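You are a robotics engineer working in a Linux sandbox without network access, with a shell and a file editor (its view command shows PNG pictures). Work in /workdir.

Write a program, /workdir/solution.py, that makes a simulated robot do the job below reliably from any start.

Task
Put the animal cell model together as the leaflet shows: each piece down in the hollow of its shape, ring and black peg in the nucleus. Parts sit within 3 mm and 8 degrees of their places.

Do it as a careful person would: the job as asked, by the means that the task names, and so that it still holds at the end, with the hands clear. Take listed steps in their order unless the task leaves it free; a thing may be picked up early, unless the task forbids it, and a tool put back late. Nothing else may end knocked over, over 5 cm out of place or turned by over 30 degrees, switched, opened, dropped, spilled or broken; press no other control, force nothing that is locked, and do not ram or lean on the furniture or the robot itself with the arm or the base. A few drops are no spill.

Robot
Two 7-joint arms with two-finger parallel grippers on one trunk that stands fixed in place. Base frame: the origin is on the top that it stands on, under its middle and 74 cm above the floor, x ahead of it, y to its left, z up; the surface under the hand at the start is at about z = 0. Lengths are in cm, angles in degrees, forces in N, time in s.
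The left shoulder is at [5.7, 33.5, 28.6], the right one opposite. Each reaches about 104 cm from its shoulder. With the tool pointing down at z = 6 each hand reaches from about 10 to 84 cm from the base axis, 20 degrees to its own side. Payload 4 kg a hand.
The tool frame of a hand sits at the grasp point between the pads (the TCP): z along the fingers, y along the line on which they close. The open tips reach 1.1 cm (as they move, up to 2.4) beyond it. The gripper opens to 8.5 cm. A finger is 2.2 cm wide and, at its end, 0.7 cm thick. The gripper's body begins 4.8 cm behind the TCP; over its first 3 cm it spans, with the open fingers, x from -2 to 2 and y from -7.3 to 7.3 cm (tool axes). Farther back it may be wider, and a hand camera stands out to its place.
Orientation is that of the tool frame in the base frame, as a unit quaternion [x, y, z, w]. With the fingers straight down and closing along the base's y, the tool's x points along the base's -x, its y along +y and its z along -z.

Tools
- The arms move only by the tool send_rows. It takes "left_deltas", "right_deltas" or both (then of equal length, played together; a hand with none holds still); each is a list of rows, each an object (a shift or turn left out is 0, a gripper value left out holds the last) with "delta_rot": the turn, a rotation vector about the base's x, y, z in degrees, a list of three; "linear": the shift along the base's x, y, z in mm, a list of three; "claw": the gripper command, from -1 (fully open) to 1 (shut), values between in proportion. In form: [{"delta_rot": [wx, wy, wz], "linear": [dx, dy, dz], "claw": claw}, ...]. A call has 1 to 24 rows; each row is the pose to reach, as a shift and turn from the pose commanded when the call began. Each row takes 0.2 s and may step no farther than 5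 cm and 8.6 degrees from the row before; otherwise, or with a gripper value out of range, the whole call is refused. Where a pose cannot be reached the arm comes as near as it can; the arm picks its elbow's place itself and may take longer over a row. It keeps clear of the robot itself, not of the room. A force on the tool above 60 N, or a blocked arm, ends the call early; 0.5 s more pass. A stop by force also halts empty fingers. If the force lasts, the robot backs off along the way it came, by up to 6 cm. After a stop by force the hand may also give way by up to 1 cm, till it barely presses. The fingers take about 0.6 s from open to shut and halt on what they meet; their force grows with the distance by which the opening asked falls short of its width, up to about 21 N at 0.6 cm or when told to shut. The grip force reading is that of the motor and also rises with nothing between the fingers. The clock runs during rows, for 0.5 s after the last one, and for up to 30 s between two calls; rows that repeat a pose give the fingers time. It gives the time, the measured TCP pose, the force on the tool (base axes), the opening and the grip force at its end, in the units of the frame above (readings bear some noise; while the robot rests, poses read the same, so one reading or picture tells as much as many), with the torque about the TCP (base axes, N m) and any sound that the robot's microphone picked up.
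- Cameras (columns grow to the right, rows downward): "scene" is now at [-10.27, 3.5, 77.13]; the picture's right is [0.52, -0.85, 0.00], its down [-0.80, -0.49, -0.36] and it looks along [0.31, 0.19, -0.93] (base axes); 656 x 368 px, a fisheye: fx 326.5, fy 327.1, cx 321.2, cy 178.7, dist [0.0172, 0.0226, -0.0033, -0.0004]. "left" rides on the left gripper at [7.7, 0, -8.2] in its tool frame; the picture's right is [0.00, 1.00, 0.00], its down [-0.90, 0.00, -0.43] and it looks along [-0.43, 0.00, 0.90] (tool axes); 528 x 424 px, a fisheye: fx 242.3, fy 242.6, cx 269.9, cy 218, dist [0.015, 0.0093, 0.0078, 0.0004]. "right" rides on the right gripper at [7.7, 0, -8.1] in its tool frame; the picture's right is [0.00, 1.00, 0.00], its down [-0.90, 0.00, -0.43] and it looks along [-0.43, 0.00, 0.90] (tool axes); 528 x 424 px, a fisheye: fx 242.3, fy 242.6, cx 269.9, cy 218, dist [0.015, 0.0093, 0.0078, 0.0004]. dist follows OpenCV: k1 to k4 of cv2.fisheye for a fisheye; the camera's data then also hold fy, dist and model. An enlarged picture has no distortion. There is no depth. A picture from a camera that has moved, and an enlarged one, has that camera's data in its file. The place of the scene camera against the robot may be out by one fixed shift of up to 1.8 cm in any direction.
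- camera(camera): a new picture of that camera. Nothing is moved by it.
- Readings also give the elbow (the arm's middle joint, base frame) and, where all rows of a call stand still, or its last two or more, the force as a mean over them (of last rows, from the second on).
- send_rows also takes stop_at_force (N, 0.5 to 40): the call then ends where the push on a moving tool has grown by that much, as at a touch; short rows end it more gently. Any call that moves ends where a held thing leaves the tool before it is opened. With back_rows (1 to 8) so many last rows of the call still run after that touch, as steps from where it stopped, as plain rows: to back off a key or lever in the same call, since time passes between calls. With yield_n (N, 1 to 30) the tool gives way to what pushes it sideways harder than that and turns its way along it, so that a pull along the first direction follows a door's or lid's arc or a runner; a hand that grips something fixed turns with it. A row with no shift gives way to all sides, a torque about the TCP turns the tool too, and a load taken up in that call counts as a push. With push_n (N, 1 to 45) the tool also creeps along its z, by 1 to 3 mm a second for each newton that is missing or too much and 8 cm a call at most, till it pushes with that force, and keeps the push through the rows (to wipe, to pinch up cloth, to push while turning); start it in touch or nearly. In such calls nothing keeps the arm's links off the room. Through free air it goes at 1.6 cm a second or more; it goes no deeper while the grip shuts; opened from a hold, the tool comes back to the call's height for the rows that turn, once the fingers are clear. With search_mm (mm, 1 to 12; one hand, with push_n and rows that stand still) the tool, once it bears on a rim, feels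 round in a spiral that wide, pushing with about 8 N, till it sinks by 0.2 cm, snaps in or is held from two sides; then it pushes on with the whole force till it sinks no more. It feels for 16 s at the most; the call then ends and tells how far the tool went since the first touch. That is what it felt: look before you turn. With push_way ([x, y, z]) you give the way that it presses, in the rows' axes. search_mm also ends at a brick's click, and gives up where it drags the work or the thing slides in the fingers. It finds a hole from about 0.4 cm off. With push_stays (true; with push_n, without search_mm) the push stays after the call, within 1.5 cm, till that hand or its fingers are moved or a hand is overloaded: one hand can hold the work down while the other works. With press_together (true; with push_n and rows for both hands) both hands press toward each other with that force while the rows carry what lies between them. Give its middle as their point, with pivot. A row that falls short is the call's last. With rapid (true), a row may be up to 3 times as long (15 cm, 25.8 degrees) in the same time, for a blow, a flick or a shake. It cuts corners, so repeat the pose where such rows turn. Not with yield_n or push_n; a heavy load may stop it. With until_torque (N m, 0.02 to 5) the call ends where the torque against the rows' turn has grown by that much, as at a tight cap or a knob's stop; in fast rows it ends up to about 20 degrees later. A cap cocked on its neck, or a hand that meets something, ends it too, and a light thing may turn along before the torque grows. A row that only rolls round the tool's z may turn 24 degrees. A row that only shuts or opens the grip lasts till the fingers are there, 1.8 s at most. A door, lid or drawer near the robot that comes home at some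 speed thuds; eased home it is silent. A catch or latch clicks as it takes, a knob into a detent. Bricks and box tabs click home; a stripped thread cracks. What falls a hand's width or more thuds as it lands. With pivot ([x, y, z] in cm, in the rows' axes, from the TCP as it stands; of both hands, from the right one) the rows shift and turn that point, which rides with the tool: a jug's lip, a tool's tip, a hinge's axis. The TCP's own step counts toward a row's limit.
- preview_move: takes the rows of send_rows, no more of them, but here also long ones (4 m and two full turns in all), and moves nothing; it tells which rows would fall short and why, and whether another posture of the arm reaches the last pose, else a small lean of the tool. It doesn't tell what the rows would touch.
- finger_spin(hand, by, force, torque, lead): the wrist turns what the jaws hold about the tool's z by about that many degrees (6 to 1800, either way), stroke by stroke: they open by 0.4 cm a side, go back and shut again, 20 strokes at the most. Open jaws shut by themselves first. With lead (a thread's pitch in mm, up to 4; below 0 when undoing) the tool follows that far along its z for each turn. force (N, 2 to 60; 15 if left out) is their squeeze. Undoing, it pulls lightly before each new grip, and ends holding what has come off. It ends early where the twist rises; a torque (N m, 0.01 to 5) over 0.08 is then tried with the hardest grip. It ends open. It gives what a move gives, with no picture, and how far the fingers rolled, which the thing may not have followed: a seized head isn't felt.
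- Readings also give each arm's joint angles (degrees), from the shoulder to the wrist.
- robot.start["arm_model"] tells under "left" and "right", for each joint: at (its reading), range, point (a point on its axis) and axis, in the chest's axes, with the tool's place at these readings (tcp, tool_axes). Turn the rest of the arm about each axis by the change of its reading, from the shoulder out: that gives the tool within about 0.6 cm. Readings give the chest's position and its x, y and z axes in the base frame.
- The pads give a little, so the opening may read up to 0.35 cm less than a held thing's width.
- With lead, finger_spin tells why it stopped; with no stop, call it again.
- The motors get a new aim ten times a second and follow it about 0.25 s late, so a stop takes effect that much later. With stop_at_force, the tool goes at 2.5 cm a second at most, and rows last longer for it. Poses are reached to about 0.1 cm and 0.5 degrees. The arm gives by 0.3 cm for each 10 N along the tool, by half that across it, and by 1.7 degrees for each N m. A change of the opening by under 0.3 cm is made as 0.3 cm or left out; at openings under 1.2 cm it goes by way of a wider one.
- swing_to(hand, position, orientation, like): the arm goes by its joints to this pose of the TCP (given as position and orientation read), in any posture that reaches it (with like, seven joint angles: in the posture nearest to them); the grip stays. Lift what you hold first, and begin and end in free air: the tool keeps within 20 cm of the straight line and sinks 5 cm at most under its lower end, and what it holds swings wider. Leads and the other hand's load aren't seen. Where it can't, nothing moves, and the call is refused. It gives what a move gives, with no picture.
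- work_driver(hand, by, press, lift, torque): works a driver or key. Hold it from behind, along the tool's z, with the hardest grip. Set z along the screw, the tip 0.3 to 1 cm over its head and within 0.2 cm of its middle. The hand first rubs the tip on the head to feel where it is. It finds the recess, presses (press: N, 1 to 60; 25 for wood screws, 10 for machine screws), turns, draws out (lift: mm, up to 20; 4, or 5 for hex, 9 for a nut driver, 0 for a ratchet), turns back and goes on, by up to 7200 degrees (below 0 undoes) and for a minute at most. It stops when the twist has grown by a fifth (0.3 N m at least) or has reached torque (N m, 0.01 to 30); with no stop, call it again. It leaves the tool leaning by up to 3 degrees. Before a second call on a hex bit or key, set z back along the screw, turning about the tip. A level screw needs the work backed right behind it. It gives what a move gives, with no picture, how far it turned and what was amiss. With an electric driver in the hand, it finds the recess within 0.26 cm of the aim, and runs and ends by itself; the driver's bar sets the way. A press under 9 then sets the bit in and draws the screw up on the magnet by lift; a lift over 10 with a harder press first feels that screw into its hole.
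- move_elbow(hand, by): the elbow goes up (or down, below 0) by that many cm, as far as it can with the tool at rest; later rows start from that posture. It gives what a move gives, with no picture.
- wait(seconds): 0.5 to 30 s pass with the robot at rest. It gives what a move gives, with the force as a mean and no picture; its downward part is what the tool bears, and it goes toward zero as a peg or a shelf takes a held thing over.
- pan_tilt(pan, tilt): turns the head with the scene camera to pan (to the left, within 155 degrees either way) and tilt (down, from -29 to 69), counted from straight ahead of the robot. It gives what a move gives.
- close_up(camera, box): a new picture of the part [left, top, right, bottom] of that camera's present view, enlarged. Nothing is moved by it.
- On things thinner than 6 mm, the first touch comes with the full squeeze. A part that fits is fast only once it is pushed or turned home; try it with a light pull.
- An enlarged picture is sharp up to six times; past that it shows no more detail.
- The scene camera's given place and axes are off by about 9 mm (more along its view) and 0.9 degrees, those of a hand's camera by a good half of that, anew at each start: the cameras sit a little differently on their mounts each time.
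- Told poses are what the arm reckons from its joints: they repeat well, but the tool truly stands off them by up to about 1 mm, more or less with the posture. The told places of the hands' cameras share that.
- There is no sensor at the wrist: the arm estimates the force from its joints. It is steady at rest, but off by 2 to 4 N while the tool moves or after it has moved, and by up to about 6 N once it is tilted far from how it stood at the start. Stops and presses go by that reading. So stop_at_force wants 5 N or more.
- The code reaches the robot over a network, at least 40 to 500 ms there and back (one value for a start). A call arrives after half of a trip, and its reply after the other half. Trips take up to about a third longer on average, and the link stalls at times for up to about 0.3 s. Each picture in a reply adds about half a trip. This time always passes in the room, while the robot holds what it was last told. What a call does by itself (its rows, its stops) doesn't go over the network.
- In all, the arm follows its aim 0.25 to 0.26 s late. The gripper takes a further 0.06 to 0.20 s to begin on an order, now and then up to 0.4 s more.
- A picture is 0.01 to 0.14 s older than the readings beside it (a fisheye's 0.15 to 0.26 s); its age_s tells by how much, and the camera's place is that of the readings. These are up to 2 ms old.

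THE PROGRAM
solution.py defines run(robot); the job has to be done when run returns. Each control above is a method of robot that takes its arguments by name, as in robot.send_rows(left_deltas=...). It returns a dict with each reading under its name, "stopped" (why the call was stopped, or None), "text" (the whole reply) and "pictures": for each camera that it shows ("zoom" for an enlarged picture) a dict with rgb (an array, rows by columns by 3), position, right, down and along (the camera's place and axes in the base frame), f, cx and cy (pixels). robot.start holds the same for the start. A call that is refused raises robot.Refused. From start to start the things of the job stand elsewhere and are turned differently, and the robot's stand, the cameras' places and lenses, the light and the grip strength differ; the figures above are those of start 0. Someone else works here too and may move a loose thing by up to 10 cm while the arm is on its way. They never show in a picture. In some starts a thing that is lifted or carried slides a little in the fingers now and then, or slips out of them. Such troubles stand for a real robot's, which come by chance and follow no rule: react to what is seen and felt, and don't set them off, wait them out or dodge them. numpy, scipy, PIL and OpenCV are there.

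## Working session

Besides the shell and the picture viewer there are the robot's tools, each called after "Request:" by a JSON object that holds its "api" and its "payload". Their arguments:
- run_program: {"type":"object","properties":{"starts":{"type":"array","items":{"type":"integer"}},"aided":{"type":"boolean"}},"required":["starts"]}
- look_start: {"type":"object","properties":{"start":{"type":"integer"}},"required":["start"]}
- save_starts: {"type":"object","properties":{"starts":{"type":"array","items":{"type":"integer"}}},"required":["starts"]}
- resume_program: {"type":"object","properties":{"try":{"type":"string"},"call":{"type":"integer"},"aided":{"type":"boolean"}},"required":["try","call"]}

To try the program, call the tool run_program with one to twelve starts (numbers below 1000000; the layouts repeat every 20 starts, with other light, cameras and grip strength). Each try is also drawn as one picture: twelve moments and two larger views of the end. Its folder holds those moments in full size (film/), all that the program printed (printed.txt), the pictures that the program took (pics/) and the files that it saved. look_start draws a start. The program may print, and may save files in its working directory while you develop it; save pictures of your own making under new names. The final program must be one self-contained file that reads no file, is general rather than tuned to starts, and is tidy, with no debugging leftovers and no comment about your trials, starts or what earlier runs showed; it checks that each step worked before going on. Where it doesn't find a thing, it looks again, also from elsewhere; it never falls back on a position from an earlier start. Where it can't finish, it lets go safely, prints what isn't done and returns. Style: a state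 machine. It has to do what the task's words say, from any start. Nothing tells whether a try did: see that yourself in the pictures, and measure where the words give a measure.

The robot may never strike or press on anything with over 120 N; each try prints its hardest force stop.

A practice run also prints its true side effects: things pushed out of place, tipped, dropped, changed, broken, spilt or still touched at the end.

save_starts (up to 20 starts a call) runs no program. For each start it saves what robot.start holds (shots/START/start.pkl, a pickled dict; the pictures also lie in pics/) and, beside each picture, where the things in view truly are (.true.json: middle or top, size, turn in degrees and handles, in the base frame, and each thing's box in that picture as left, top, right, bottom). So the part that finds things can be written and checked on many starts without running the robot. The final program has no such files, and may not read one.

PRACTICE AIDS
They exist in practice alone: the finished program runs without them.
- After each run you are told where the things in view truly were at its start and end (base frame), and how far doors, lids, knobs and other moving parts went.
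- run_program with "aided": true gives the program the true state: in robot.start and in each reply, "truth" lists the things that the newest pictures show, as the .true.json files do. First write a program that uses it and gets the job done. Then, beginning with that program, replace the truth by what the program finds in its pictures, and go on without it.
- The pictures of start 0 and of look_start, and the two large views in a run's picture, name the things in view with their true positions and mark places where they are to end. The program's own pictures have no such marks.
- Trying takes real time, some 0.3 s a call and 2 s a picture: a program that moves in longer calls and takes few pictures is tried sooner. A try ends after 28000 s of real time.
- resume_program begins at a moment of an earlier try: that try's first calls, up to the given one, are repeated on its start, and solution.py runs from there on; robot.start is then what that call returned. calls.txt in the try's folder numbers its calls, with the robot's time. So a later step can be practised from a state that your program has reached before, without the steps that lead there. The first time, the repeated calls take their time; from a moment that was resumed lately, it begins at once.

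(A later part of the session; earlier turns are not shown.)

Request:
{"api": "run_program", "payload": {"starts": [0], "aided": true}}

```text
start 0: the program ran to its end; ended at 7 s after 12 calls; force stops 0; side effects: none; picture: runs/003_start0/film.png
truly, at the start (base frame, cm): model nucleus middle [29.7, 44.6, 1.8], turned 115.0 degrees; rough reticulum middle [41.4, 46.4, 1.9], turned -28.0 degrees; smooth reticulum middle [35.2, -27.6, 1.9], turned 87.0 degrees; golgi body middle [43.9, -29.5, 1.9], turned -120.0 degrees; model mitochondrion middle [26.1, 31.3, 1.9], turned -89.0 degrees; model mitochondrion middle [46.2, -15.6, 1.9], turned -78.0 degrees; model mitochondrion middle [22.2, -21.4, 1.9], turned -16.0 degrees; model lysosome middle [41.6, 38.6, 1.9], turned 100.0 degrees; model lysosome middle [30.5, -23.5, 1.9], turned -90.0 degrees; model peroxisome middle [50.8, -30.5, 1.3], turned 9.0 degrees; model vacuole middle [20.2, 49.7, 1.6], turned 118.0 degrees; model centrosome middle [41.7, -38.5, 1.3], turned 41.0 degrees; chromatin ring middle [19.7, 27.1, 1.4], turned 145.0 degrees; model nucleolus middle [48.3, 31.9, 2.2], turned 0.0 degrees; cell model body middle [25.6, 6.4, 1.7], turned -168.0 degrees; parts board middle [35.0, -23.5, 0.3], turned -90.0 degrees
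truly, at the end (base frame, cm): model nucleus middle [29.7, 44.6, 1.8], turned 115.0 degrees; rough reticulum middle [41.4, 46.4, 1.9], turned -28.0 degrees; smooth reticulum middle [35.2, -27.6, 1.9], turned 87.0 degrees; golgi body middle [43.9, -29.5, 1.9], turned -120.0 degrees; model mitochondrion middle [26.1, 31.3, 1.9], turned -89.0 degrees; model mitochondrion middle [46.2, -15.6, 1.9], turned -78.0 degrees; model mitochondrion middle [22.2, -21.4, 1.9], turned -16.0 degrees; model lysosome middle [41.6, 38.6, 1.9], turned 100.0 degrees; model lysosome middle [30.5, -23.5, 1.9], turned -90.0 degrees; model peroxisome middle [50.8, -30.5, 1.3], turned 9.0 degrees; model vacuole middle [20.2, 49.7, 1.6], turned 118.0 degrees; model centrosome middle [41.7, -38.5, 1.3], turned 41.0 degrees; chromatin ring middle [19.7, 27.1, 1.4], turned 145.0 degrees; model nucleolus middle [48.3, 31.9, 2.2], turned 0.0 degrees; cell model body middle [25.6, 6.4, 1.7], turned -168.0 degrees; parts board middle [35.0, -23.5, 0.3], turned -90.0 degrees
8]
chest axes: [[1.0, 0.0001, 0.0], [-0.0001, 1.0, 0.0], [0.0, 0.0, 1.0]]
head pan, tilt: [31.4, 68.8] ['stopped', 'text', 'clock', 'left_position', 'left_orientation', 'left_force', 'left_wrist_torque', 'left_grip_width', 'left_grip_force', 'left_joint angles', 'left_elbow', 'right_position', 'right_orientation', 'right_force', 'right_wrist_torque', 'right_grip_width', 'right_grip_force', 'right_joint angles', 'right_elbow', "left joints allow a turn about the tool's z of", 'chest position', 'chest axes', 'head pan, tilt', 'truth', 'pictures'] [] 1.1711974143981934
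l4 1.31 times; it has an f, cx and cy of its own {'position': array([29.52, 38.19, 32.51]), 'right': array([-0.0029,  1.    , -0.0029]), 'down': array([1.0e+00, 2.9e-03, 5.0e-04]), 'along': array([ 5.e-04, -3.e-03, -1.e+00]), 'f': 316.6, 'cx': 263.6, 'cy': 282.1, 'age_s': 0.229, 'rgb': (528, 528, 3)} 0.8255138397216797
clock: 6.8
left_position: [32.99, 38.05, 21.98]
left_orientation: [0.0, 0.976, -0.002, -0.22]
left_force: [-1.3, 0.6, -0.8]
left_wrist_torque: [-0.31, -0.31, 0.14]
left_grip_width: 8.51
left_grip_force: 0.0
left_joint angles: [-51.4, 39.9, -71.2, 102.8, 27.4, 89.9, 150.1]
left_elbow: [21.8, 54.29, 61.21]
right_position: [34.92, -25.04, 21.97]
right_orientation: [0.002, 0.975, 0.001, -0.221]
right_force: [0.8, -1.4, -0.3]
right_wrist_torque: [0.14, 0.05, -0.07]
right_grip_width: 8.51
right_grip_force: 0.1
right_joint angles: [-15.5, 28.5, -37.7, 99.0, 7.5, 82.0, 154.8]
right_elbow: [24.79, -38.89, 65.81]
right joints allow a turn about the tool's z of: [360.0, -80.0]
chest position: [-0.01, 0.01, 28.58]
chest axes: [[1.0, 0.0, 0.0], [0.0, 1.0, 0.0], [0.0, 0.0, 1.0]]
head pan, tilt: [31.4, 68.8] ['stopped', 'text', 'clock', 'left_position', 'left_orientation', 'left_force', 'left_wrist_torque', 'left_grip_width', 'left_grip_force', 'left_joint angles', 'left_elbow', 'right_position', 'right_orientation', 'right_force', 'right_wrist_torque', 'right_grip_width', 'right_grip_force', 'right_joint angles', 'right_elbow', "right joints allow a turn about the tool's z of", 'chest position', 'chest axes', 'head pan, tilt', 'truth', 'pictures'] [] 0.6898646354675293
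r1 1.31 times; it has an f, cx and cy of its own {'position': array([ 31.41, -25.11,  32.78]), 'right': array([-2.0e-04,  1.0e+00,  3.3e-03]), 'down': array([ 1.0e+00,  2.0e-04, -1.1e-03]), 'along': array([-0.0011,  0.0033, -1.    ]), 'f': 316.6, 'cx': 263.6, 'cy': 282.1, 'age_s': 0.187, 'rgb': (528, 528, 3)} 0.6369249820709229
```

```bash
cd /workdir; ls -R runs/003_start0; cat runs/003_start0/calls.txt; head -c 6000 runs/003_start0/printed.txt | tail -c 3500
```

```text
runs/003_start0:
calls.txt
explore.pkl
film
film.png
pics
printed.txt
solution.py

runs/003_start0/film:
00_0s.png
01_0s.png
02_0s.png
03_5s.png
04_5s.png
05_5s.png
06_5s.png
07_5s.png
08_5s.png
09_7s.png
10_7s.png
11_7s.png

runs/003_start0/pics:
000_left.json
000_left.png
000_right.json
000_right.png
000_scene.json
000_scene.png
001_zoom.json
001_zoom.png
002_zoom.json
002_zoom.png
003_zoom.json
003_zoom.png
005_left.json
005_left.png
006_zoom.json
006_zoom.png
007_zoom.json
007_zoom.png
008_zoom.json
008_zoom.png
011_zoom.json
011_zoom.png
013_zoom.json
013_zoom.png
1 0.1 s close_up
2 0.2 s close_up
3 0.3 s close_up
4 2.3 s send_rows
5 2.4 s camera
6 2.5 s close_up
7 2.6 s close_up
8 2.7 s close_up
9 5.3 s send_rows
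10 5.4 s close_up
11 6.8 s send_rows
12 6.8 s close_up
'size': [24.0, 29.0, 0.6], 'yaw': -90.0, 'tilt': 0, 'foot_top_z': [0.0, 0.6]}]
leaf 3.18 times; it has an f, cx and cy of its own {'position': array([-10.27,   3.5 ,  77.13]), 'right': array([ 0.5213, -0.8534,  0.    ]), 'down': array([-0.7954, -0.4859, -0.3624]), 'along': array([ 0.3092,  0.1889, -0.932 ]), 'f': 1037.6, 'cx': -92.4, 'cy': 759.2, 'age_s': 0.21, 'rgb': (656, 656, 3)} 0.8435320854187012
body 4.74 times; it has an f, cx and cy of its own {'position': array([-10.27,   3.5 ,  77.13]), 'right': array([ 0.5213, -0.8534,  0.    ]), 'down': array([-0.7954, -0.4859, -0.3624]), 'along': array([ 0.3092,  0.1889, -0.932 ]), 'f': 1548.8, 'cx': -18.8, 'cy': 347.2, 'age_s': 0.196, 'rgb': (656, 656, 3)} 0.6755309104919434
scene_all 1.19 times; it has an f, cx and cy of its own {'position': array([-10.27,   3.5 ,  77.13]), 'right': array([ 0.5213, -0.8534,  0.    ]), 'down': array([-0.7954, -0.4859, -0.3624]), 'along': array([ 0.3092,  0.1889, -0.932 ]), 'f': 389.0, 'cx': 167.2, 'cy': 385.2, 'age_s': 0.225, 'rgb': (656, 656, 3)} 0.8051369190216064
clock: 2.3
left_position: [26.96, 6.37, 22.02]
left_orientation: [0.0, 0.975, 0.002, -0.221]
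left_force: [0.5, 1.4, 0.7]
left_wrist_torque: [-0.28, 0.18, 0.18]
left_grip_width: 8.51
left_grip_force: 0.1
left_joint angles: [-1.8, 40.5, -65.8, 97.5, 14.4, 77.5, 113.1]
left_elbow: [32.81, 34.69, 60.97]
right_position: [43.62, -14.67, 24.97]
right_orientation: [0.0, 1.0, 0.0, 0.0]
right_force: [0.2, -0.2, -0.1]
right_wrist_torque: [0.03, 0.03, 0.01]
right_grip_width: 8.51
right_grip_force: 0.1
right_joint angles: [-1.3, 22.5, -38.1, 94.7, 14.8, 67.8, 139.8]
right_elbow: [21.7, -33.99, 67.61]
left joints allow a turn about the tool's z of: [110.0, -330.0]
chest position: [-0.01, 0.01, 28.58]
chest axes: [[1.0, -0.0001, 0.0], [0.0001, 1.0, 0.0], [0.0, 0.0, 1.0]]
head pan, tilt: [31.4, 68.8] ['stopped', 'text', 'clock', 'left_position', 'left_orientation', 'left_force', 'left_wrist_torque', 'left_grip_width', 'left_grip_force', 'left_joint angles', 'left_elbow', 'right_position', 'right_orientation', 'right_force', 'right_wrist_torque', 'right_grip_width', 'right_grip_force', 'right_joint angles', 'right_elbow', "left joints allow a turn about the tool's z of", 'chest position', 'chest axes', 'head pan, tilt', 'truth', 'pictures'] [] 0.8892784118652344
taken
l1 1.31 times; it has an f, cx and cy of its own {'position': array([23.5 ,  6.41, 32.52]), 'right': array([-0.0012,  1.    ,  0.0039]), 'down': array([ 1.    ,  0.0012, -0.0015]), 'along': array([-0.0015,  0.0039, -1.    ]), 'f': 316.6, 'cx': 263.6, 'cy': 282.1, 'age_s': 0.219, 'rgb': (528, 528, 3)} 0.5388667583465576
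l2 2.26 times; it has an f, cx and cy of its own {'position': array([23.51,  6.43, 32.52]), 'right': array([-0.0013,  1.    ,  0.0037]), 'down': array([ 1.    ,  0.0013, -0.0014]), 'along': array([-0.0014,  0.0037, -1.    ]), 'f': 547.7, 'cx': 263.6, 'cy': 394.1, 'age_s': 0.205, 'rgb': (528, 528, 3)} 0.5023519992828369
l3 0.51 times; it has an f, cx and cy of its own {'position': array([23.51,  6.44, 32.52]), 'right': array([-0.0013,  1.    ,  0.0036]), 'down': array([ 1.    ,  0.0013, -0.0012]), 'along': array([-0.0012,  0.0036, -1.    ]), 'f': 123.1, 'cx': 263.8, 'cy': 263.8, 'age_s': 0.235, 'rgb': (528, 528, 3)} 0.609001636505127
clock: 5.3
left_position: [32.99, 38.13, 22.0]
left_orientation: [-0.001, 0.976, -0.003, -0.22]
left_force: [-1.2, 0.5, -0.7]
left_wrist_torque: [-0.28, -0.31, 0.13]
left_grip_width: 8.51
left_grip_force
```

View /workdir/runs/003_start0/film.png

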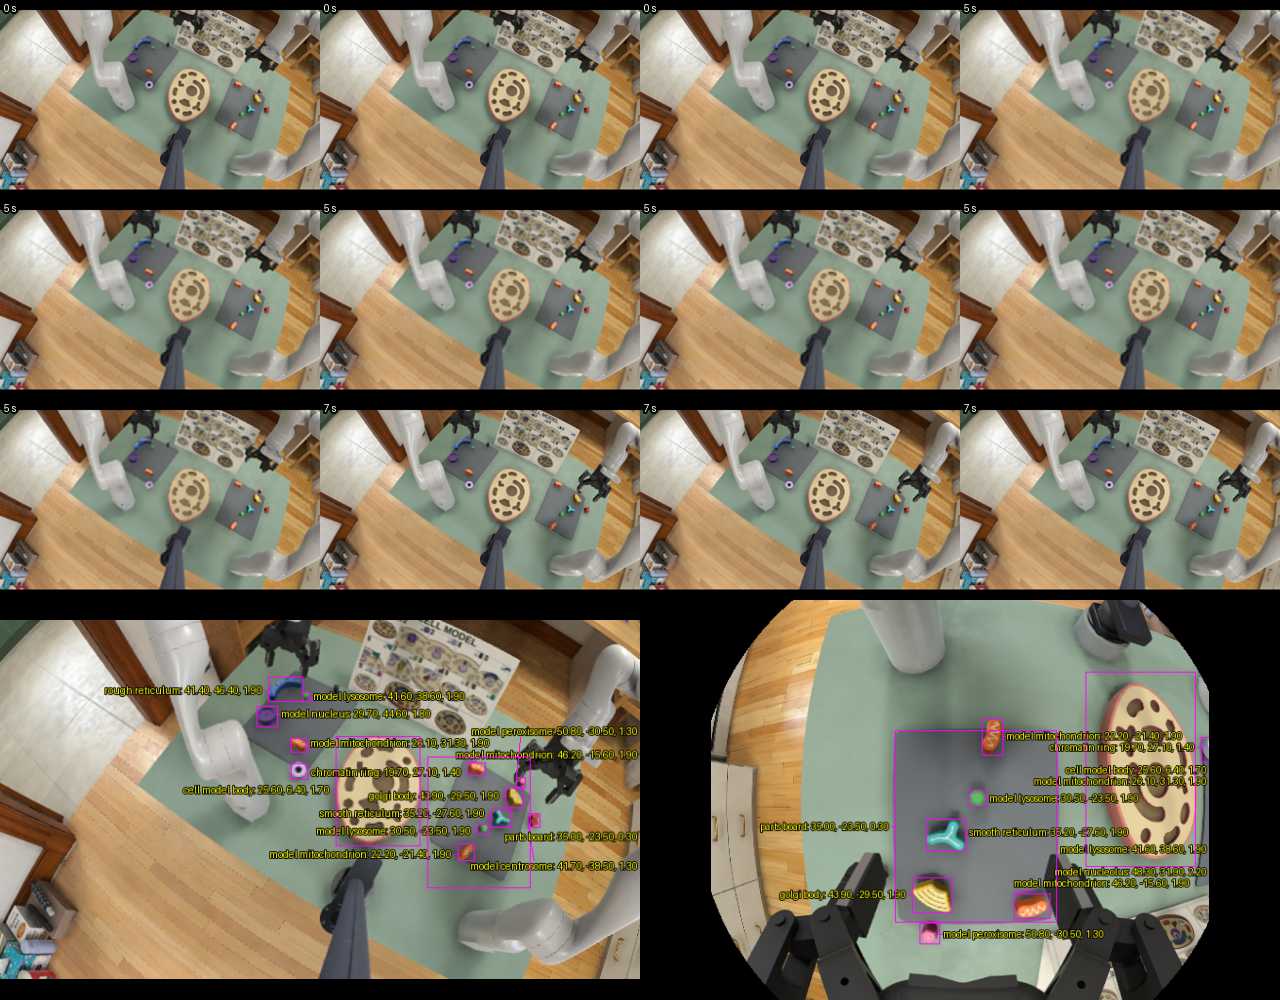

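View /workdir/runs/003_start0/pics/001_zoom.png

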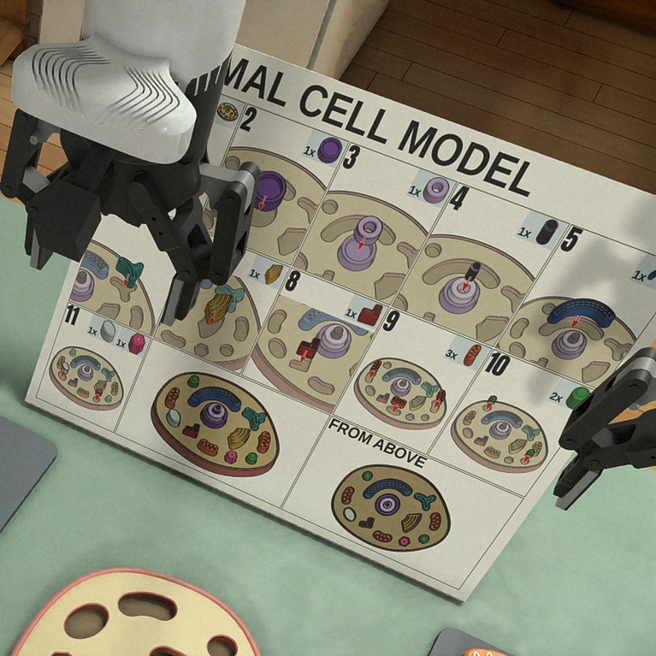

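View /workdir/runs/003_start0/pics/006_zoom.png

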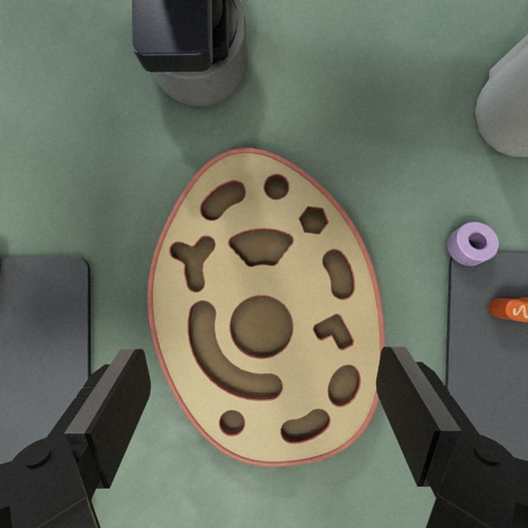

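View /workdir/runs/003_start0/pics/011_zoom.png

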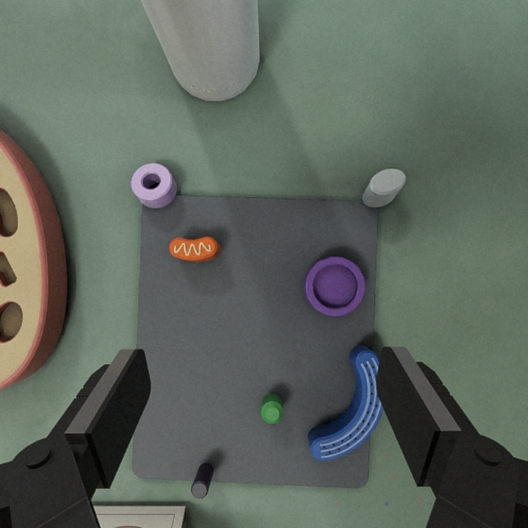

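View /workdir/runs/003_start0/pics/013_zoom.png

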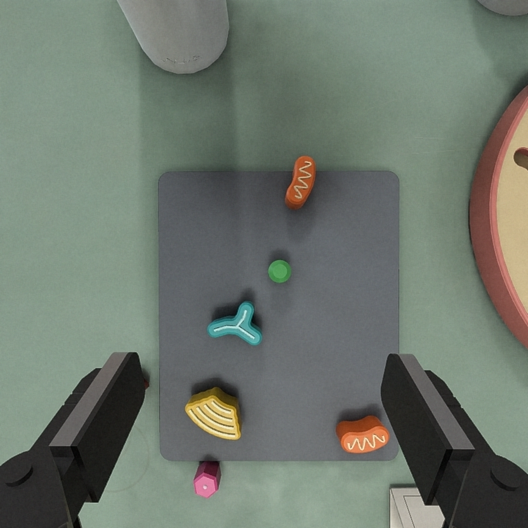

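```bash
cd /workdir; mkdir -p v; cat > m.py <<'E'
import pickle,numpy as np,cv2
from PIL import Image
def proj(p,P):
    d=P-p['position']; x=d@p['right'];y=d@p['down'];z=d@p['along']
    if p.get('model')=='fisheye':
        r=np.hypot(x,y);th=np.arctan2(r,z);k=p['dist'];t2=th*th
        td=th*(1+t2*(k[0]+t2*(k[1]+t2*(k[2]+t2*k[3]))));s=td/np.maximum(r,1e-9)
        return p['cx']+p['f']*x*s,p['cy']+p['fy']*y*s
    return p['cx']+p['f']*x/z,p['cy']+p['f']*y/z
if __name__=='__main__':
  ims=[]
  for s in range(20):
    st=pickle.load(open(f'shots/{s}/start.pkl','rb'))
    im=st['pictures']['scene']['rgb'].copy() if 'pictures' in st else st['scene']['rgb']
    cv2.putText(im,str(s),(5,25),0,1,(255,255,0),2)
    ims.append(im)
  for k in range(0,20,6):
    g=ims[k:k+6]
    while len(g)<6:g.append(g[0]*0)
    Image.fromarray(np.vstack([np.hstack(g[i:i+2]) for i in (0,2,4)])).save(f'v/sc{k}.png')
E
python3 m.py; python3 -c "
import pickle
s=pickle.load(open('/workdir/shots/0/start.pkl','rb'));print(s.keys())"
```

```text
dict_keys(['stopped', 'text', 'clock', 'left_position', 'left_orientation', 'left_force', 'left_wrist_torque', 'left_grip_width', 'left_grip_force', 'left_joint angles', 'left_elbow', 'right_position', 'right_orientation', 'right_force', 'right_wrist_torque', 'right_grip_width', 'right_grip_force', 'right_joint angles', 'right_elbow', 'chest position', 'chest axes', 'head pan, tilt', 'pictures', 'arm_model'])
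```

View /workdir/v/sc0.png

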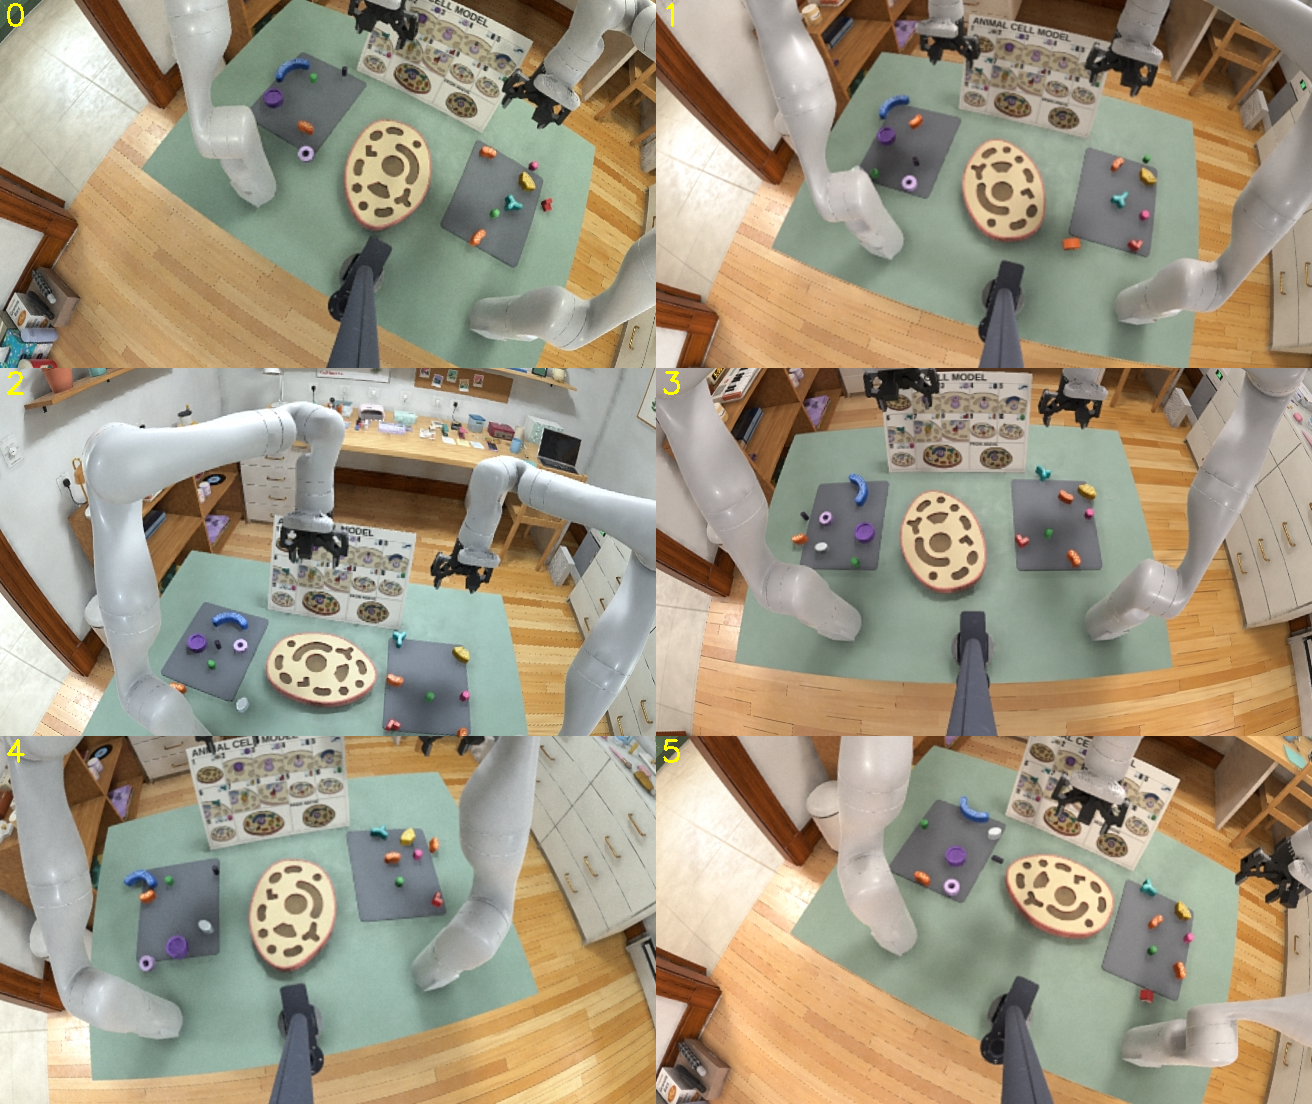

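View /workdir/v/sc6.png

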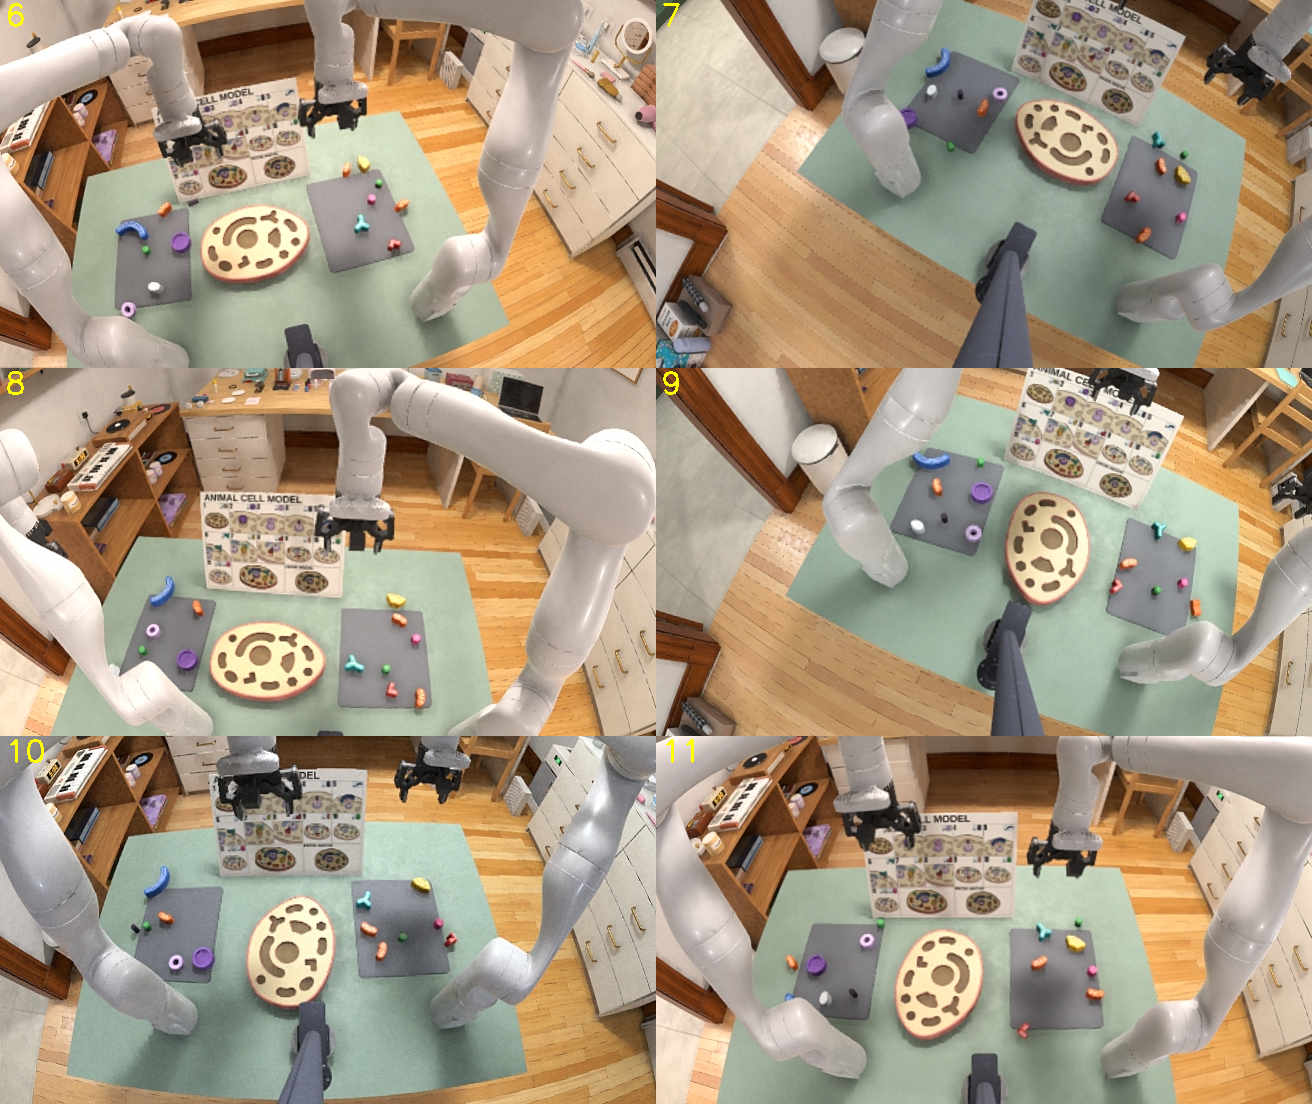

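View /workdir/v/sc12.png

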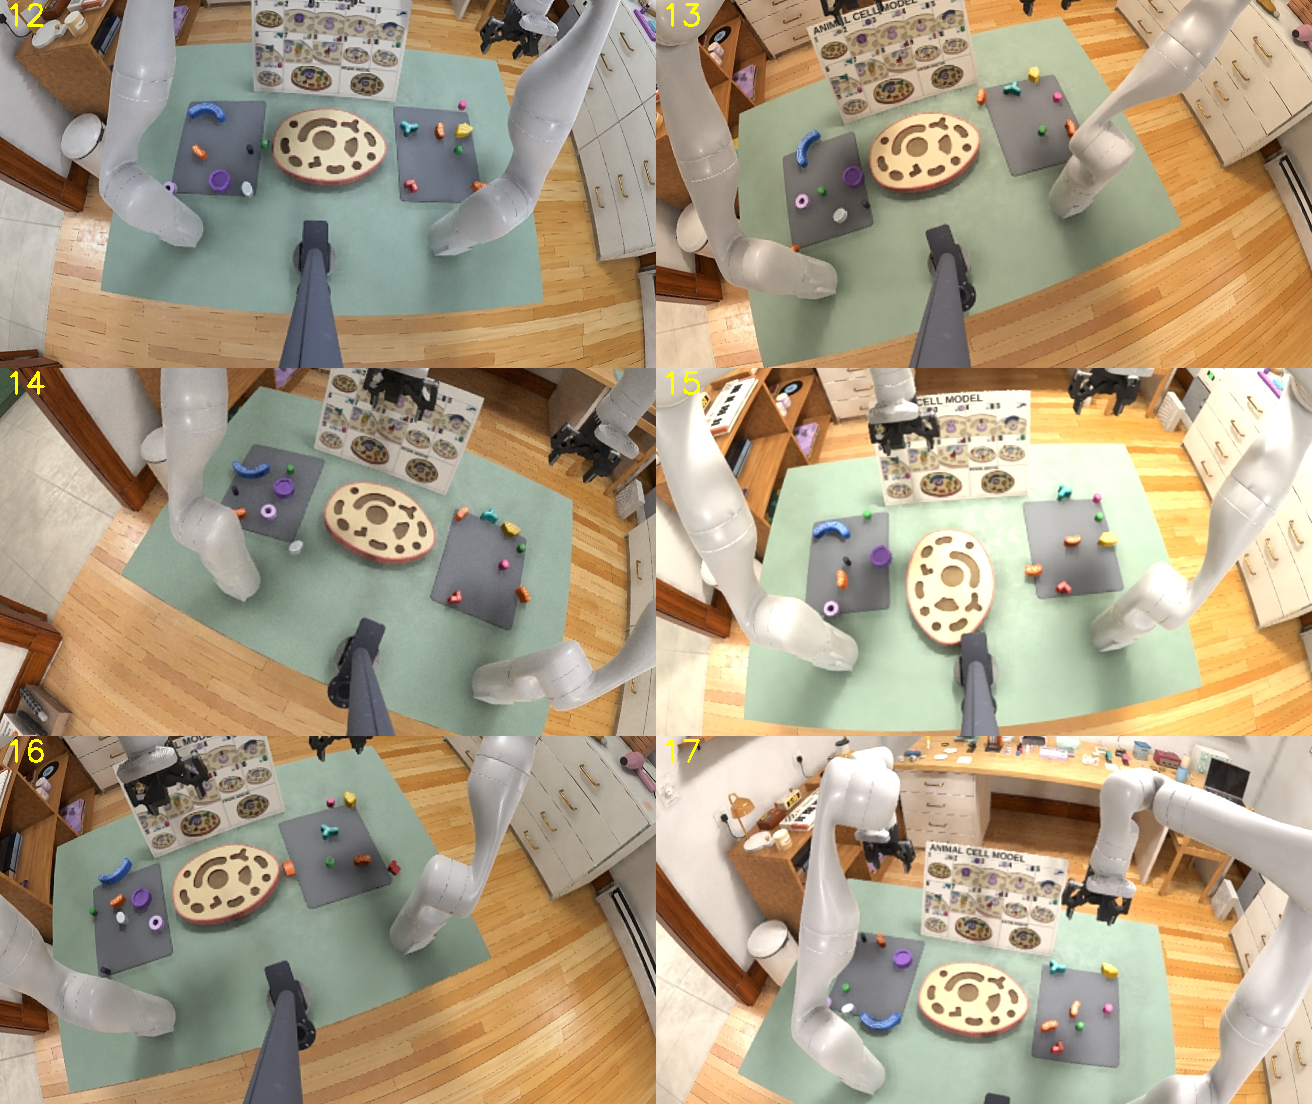

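```bash
cd /workdir; cat > xlib.py <<'E'
import numpy as np, pickle, time
from scipy.spatial.transform import Rotation as Rot
DOWN=Rot.from_quat([0,1,0,0])
def rz(a): return Rot.from_rotvec([0,0,a],degrees=True)
def ry(a): return Rot.from_rotvec([0,a,0],degrees=True)
def rx(a): return Rot.from_rotvec([a,0,0],degrees=True)
def proj(p,P):
    d=np.asarray(P,float)-p['position']; x=d@p['right'];y=d@p['down'];z=d@p['along']
    if p.get('model')=='fisheye':
        r=np.hypot(x,y);th=np.arctan2(r,z);k=p['dist'];t2=th*th
        td=th*(1+t2*(k[0]+t2*(k[1]+t2*(k[2]+t2*k[3]))));s=td/np.maximum(r,1e-9)
        return np.stack([p['cx']+p['f']*x*s,p['cy']+p['fy']*y*s],-1)
    return np.stack([p['cx']+p['f']*x/z,p['cy']+p['f']*y/z],-1)
class X:
    def __init__(s,robot):
        s.robot=robot; s.r=robot.start; s.pics={}; s.intr={c:dict(p) for c,p in robot.start['pictures'].items()}
    def pose(s,h): return np.array(s.r[h+'_position']),Rot.from_quat(s.r[h+'_orientation'])
    def move(s,h,p,R=None,claw=None,settle=True,**kw):
        for it in range(5):
            p0,R0=s.pose(h); R=R0 if R is None else R
            d=np.array(p)-p0; w=(R*R0.inv()).as_rotvec(degrees=True)
            n=int(max(np.linalg.norm(d)/4,np.linalg.norm(w)/8))+1
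            rows=[{'linear':list(d*10*(i+1)/n),'delta_rot':list(w*(i+1)/n)} for i in range(min(n,24))]
            if claw is not None:
                for r in rows:r['claw']=claw
            s.r=s.robot.send_rows(**{h+'_deltas':rows},**kw)
            if s.r['stopped']: print('stopped',s.r['stopped']); break
            if n<=24:break
        if settle: s.r=s.robot.wait(seconds=0.6)
        p1,R1=s.pose(h)
        print('move',h,np.round(p,1),'err',np.round(p1-p,2),np.round((R1*R.inv()).as_rotvec(degrees=True),2),s.r[h+'_joint angles'])
        return s.r
    def cam(s,h):
        p,R=s.pose(h);M=R.as_matrix();c=dict(s.intr[h])
        c['position']=p+M@[7.7,0,-8.15];c['right']=M@[0,1,0];c['down']=M@[-.9028,0,-.43];c['along']=M@[-.43,0,.9028]
        return c
    def aim(s,h,P,dist,yaw,lean):
        R=rz(yaw)*ry(25.5-lean)*DOWN;M=R.as_matrix()
        return s.move(h,np.array(P)-dist*(M@[-.43,0,.9028])-M@[7.7,0,-8.15],R)
    def zoom(s,name,h,P,half):
        c=s.cam(h);u,v=proj(c,P);w=max(half/np.linalg.norm(np.array(P)-c['position'])*c['f'],20)
        r=s.robot.close_up(camera=h,box=[int(max(0,u-w)),int(max(0,v-w)),int(min(528,u+w)),int(min(424,v+w))])
        p=r['pictures']['zoom'];p['tool']=s.pose(h);p['hand']=h;p['keys']=list(r.keys());s.pics[name]=p;return p
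    def save(s,n='explore.pkl'):
        for p in s.pics.values():
            if 'tool' in p and isinstance(p['tool'][1],Rot):p['tool']=(p['tool'][0],p['tool'][1].as_matrix())
        pickle.dump(s.pics,open(n,'wb'))
E
cat xlib.py > solution.py; cat >> solution.py <<'E'
def run(robot):
    x=X(robot); T=robot.start['truth']
    x.move('left',[35,40,25]); x.move('right',[35,-35,25])
    r=robot.pan_tilt(pan=5,tilt=45); x.r=r
    r=robot.camera(camera='scene'); sc=r['pictures']['scene']
    u,v=proj(sc,[62,7,13]); 
    for i,(a,b) in enumerate([(0,0),(-38,-22),(38,-22),(-38,25),(38,25)]):
        w=90 if i==0 else 50
        x.pics[f'leaf{i}']=robot.close_up(camera='scene',box=[int(u+a-w),int(v+b-w),int(u+a+w),int(v+b+w)])['pictures']['zoom']
    B=[t for t in T if 'cell model' in t['name']][0]; c=np.array(B['centre']);c[2]=3.3
    for h,park in (('left',[35,40,25]),('right',[35,-35,25])):
        sg=1 if h=='left' else -1
        for k,(yaw,lean,dist) in enumerate([(0,0,30),(-60*sg,20,28),(-90*sg,0,24),(-130*sg,20,26),(-60*sg,0,30),(0,25,25),(45*sg,10,25),(0,0,22)]):
            x.aim(h,c,dist,yaw,lean)
            x.zoom(f'body_{h}_{k}',h,c,13)
            if k in (0,7,2):
                for j,(a,b) in enumerate([(-7,-5),(-7,5),(7,-5),(7,5),(0,-5),(0,5)]):
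                    x.zoom(f'tile_{h}_{k}_{j}',h,c+rz(B['yaw']).apply([a,b,0]),6)
        x.move(h,park,DOWN)
    for i,t in enumerate(T):
        if t['size'][0]>20: continue
        c=np.array(t['centre']);h='left' if c[1]>0 else 'right';sg=1 if h=='left' else -1
        for k,(yaw,lean) in enumerate([(0,0),(0,45),(-80*sg,45)]):
            x.aim(h,c,22,yaw,lean)
            x.zoom(f'p{i}_{k}',h,c,max(t['size'][0]*.65,3.5))['truth']=t
        x.move(h,x.pose(h)[0]*[1,1,0]+[0,0,20],DOWN)
    x.save()
E
```

```text
(no output)
```

Request:
{"api": "run_program", "payload": {"starts": [1], "aided": true}}

```text
start 1: the program ran to its end; ended at 286 s after 253 calls; force stops 0; side effects: none; picture: runs/004_start1/film.png
truly, at the start (base frame, cm): model nucleus middle [36.0, 45.9, 1.8], turned 4.0 degrees; rough reticulum middle [47.8, 49.2, 1.9], turned -33.0 degrees; smooth reticulum middle [33.9, -25.7, 1.9], turned 132.0 degrees; golgi body middle [43.4, -33.4, 1.9], turned -123.0 degrees; model mitochondrion middle [43.2, 38.6, 1.9], turned 155.0 degrees; model mitochondrion middle [45.2, -23.5, 1.9], turned -33.0 degrees; model mitochondrion middle [18.2, -13.8, 1.1], turned -71.0 degrees; model lysosome middle [23.0, 43.8, 1.9], turned 123.0 degrees; model lysosome middle [50.6, -33.5, 1.3], turned -44.0 degrees; model peroxisome middle [31.0, -33.1, 1.9], turned -178.0 degrees; model vacuole middle [21.9, 49.4, 1.9], turned 154.0 degrees; model centrosome middle [22.1, -31.0, 1.9], turned -114.0 degrees; chromatin ring middle [23.1, 32.7, 1.6], turned 46.0 degrees; model nucleolus middle [29.8, 33.3, 2.2], turned -71.0 degrees; cell model body middle [28.7, 7.5, 1.7], turned 27.0 degrees; leaflet middle [62.5, 7.0, 13.3],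 turned -90.0 degrees
truly, at the end (base frame, cm): model nucleus middle [36.0, 45.9, 1.8], turned 4.0 degrees; rough reticulum middle [47.8, 49.2, 1.9], turned -33.0 degrees; smooth reticulum middle [33.9, -25.7, 1.9], turned 132.0 degrees; golgi body middle [43.4, -33.4, 1.9], turned -123.0 degrees; model mitochondrion middle [43.2, 38.6, 1.9], turned 155.0 degrees; model mitochondrion middle [45.2, -23.5, 1.9], turned -33.0 degrees; model mitochondrion middle [18.2, -13.8, 1.1], turned -71.0 degrees; model lysosome middle [23.0, 43.8, 1.9], turned 123.0 degrees; model lysosome middle [50.6, -33.5, 1.3], turned -44.0 degrees; model peroxisome middle [31.0, -33.1, 1.9], turned -178.0 degrees; model vacuole middle [21.9, 49.4, 1.9], turned 154.0 degrees; model centrosome middle [22.1, -31.0, 1.9], turned -114.0 degrees; chromatin ring middle [23.1, 32.7, 1.6], turned 46.0 degrees; model nucleolus middle [29.8, 33.3, 2.2], turned -71.0 degrees; cell model body middle [28.7, 7.5, 1.7], turned 27.0 degrees; parts board middle [35.2, 38.1, 0.3], turned -91.0 degrees
-37.3  20. ] err [-0.02  0.03  0.06] [ 0.   -0.23  0.  ] [-48.7, 66.8, -103.3, 98.6, 65.0, 98.5, 125.4]
move right [ 34.5 -33.1  13.2] err [-0.09 -0.01 -0.01] [0.05 0.04 0.22] [-43.5, 73.6, -94.2, 107.4, 49.9, 99.9, 114.0]
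move right [ 25.4 -33.1  12.4] err [2.62 0.02 0.25] [-0.02 12.73  0.11] [-59.6, 53.2, -105.9, 144.9, 63.0, 68.1, 93.5]
move right [ 30.  -38.6  12.4] err [-0.16  0.29  0.02] [-0.41  0.64 -4.08] [-60.1, 104.3, -142.8, 134.7, 59.3, 117.4, 175.2]
move right [ 29.9 -38.3  20. ] err [ 0.05  0.09 -0.05] [-0.34 -0.11  0.34] [-65.7, 63.7, -120.2, 127.7, 51.3, 95.1, 109.3]
move left [25.4 49.4 13.2] err [-0.12  0.06 -0.07] [-0.22  0.15  0.05] [-73.8, 68.7, -92.6, 116.9, 52.3, 101.6, 137.0]
move left [16.3 49.4 12.4] err [2.29 0.03 0.29] [ 0.11 11.35  0.02] [-124.9, 47.8, -102.2, 145.0, 57.5, 54.9, 162.6]
move left [20.9 54.9 12.4] err [-1.13 -2.89  0.19] [ 4.18  4.87 40.18] [-98.5, 100.3, -139.4, 134.4, 56.9, 117.5, 175.2]
move left [19.8 52.  20. ] err [ 0.03 -0.02 -0.03] [-0.11 -0.23  0.11] [-102.9, 69.7, -126.6, 129.0, 50.5, 102.3, 142.5]
move right [ 25.6 -31.   13.2] err [-0.03 -0.1   0.03] [ 0.31  0.15 -0.19] [-45.5, 70.7, -97.4, 123.4, 44.8, 90.5, 102.5]
move right [ 16.5 -31.   12.4] err [ 4.9  -0.04  0.53] [ 0.   24.31  0.  ] [-50.6, 58.8, -111.4, 144.9, 50.3, 75.4, 85.2]
move right [ 21.1 -36.5  12.4] err [0.3  5.4  0.52] [-17.07  20.04 -77.69] [-51.2, 57.7, -110.6, 144.9, 50.2, 74.3, 87.4]
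move right [ 21.4 -31.1  20. ] err [-0.02  0.02 -4.43] [0.23 2.86 0.46] [-54.9, 55.2, -117.8, 142.9, 45.2, 76.8, 89.3]
move left [26.6 32.7 12.9] err [0.04 0.07 0.05] [ 0.11  0.15 -0.03] [-48.4, 62.9, -88.8, 121.8, 42.9, 85.0, 114.1]
move left [17.5 32.7 12.1] err [ 4.72 -0.07  0.47] [1.10e-01 2.34e+01 2.00e-02] [-59.4, 50.5, -104.3, 144.9, 50.9, 66.4, 98.8]
move left [22.1 38.2 12.1] err [ 0.21 -5.27  0.59] [15.93 18.86 75.02] [-69.0, 27.8, -89.2, 144.8, 38.4, 45.1, 132.9]
move left [22.3 32.9 20. ] err [ 0.06 -0.03  0.01] [-0.11 -0.23 -0.11] [-113.8, 19.9, -127.3, 137.8, 19.1, 55.8, 153.9]
move left [33.3 33.3 13.5] err [-0.05  0.04 -0.04] [0.   0.15 0.  ] [-36.5, 41.9, -55.0, 109.7, 26.6, 73.0, 147.4]
move left [24.2 33.3 12.7] err [2.82 0.01 0.34] [ 0.09 13.88  0.13] [-71.1, 22.1, -86.1, 144.8, 43.0, 35.7, 130.3]
move left [28.8 38.8 12.7] err [-0.05 -0.25  0.05] [0.14 0.25 2.9 ] [-61.0, 104.1, -144.6, 135.5, 56.8, 117.5, 175.4]
move left [28.8 38.5 20. ] err [-0.01 -0.03 -0.06] [-0.34  0.    0.11] [-68.2, 63.3, -121.2, 129.0, 49.9, 94.1, 109.9]
```

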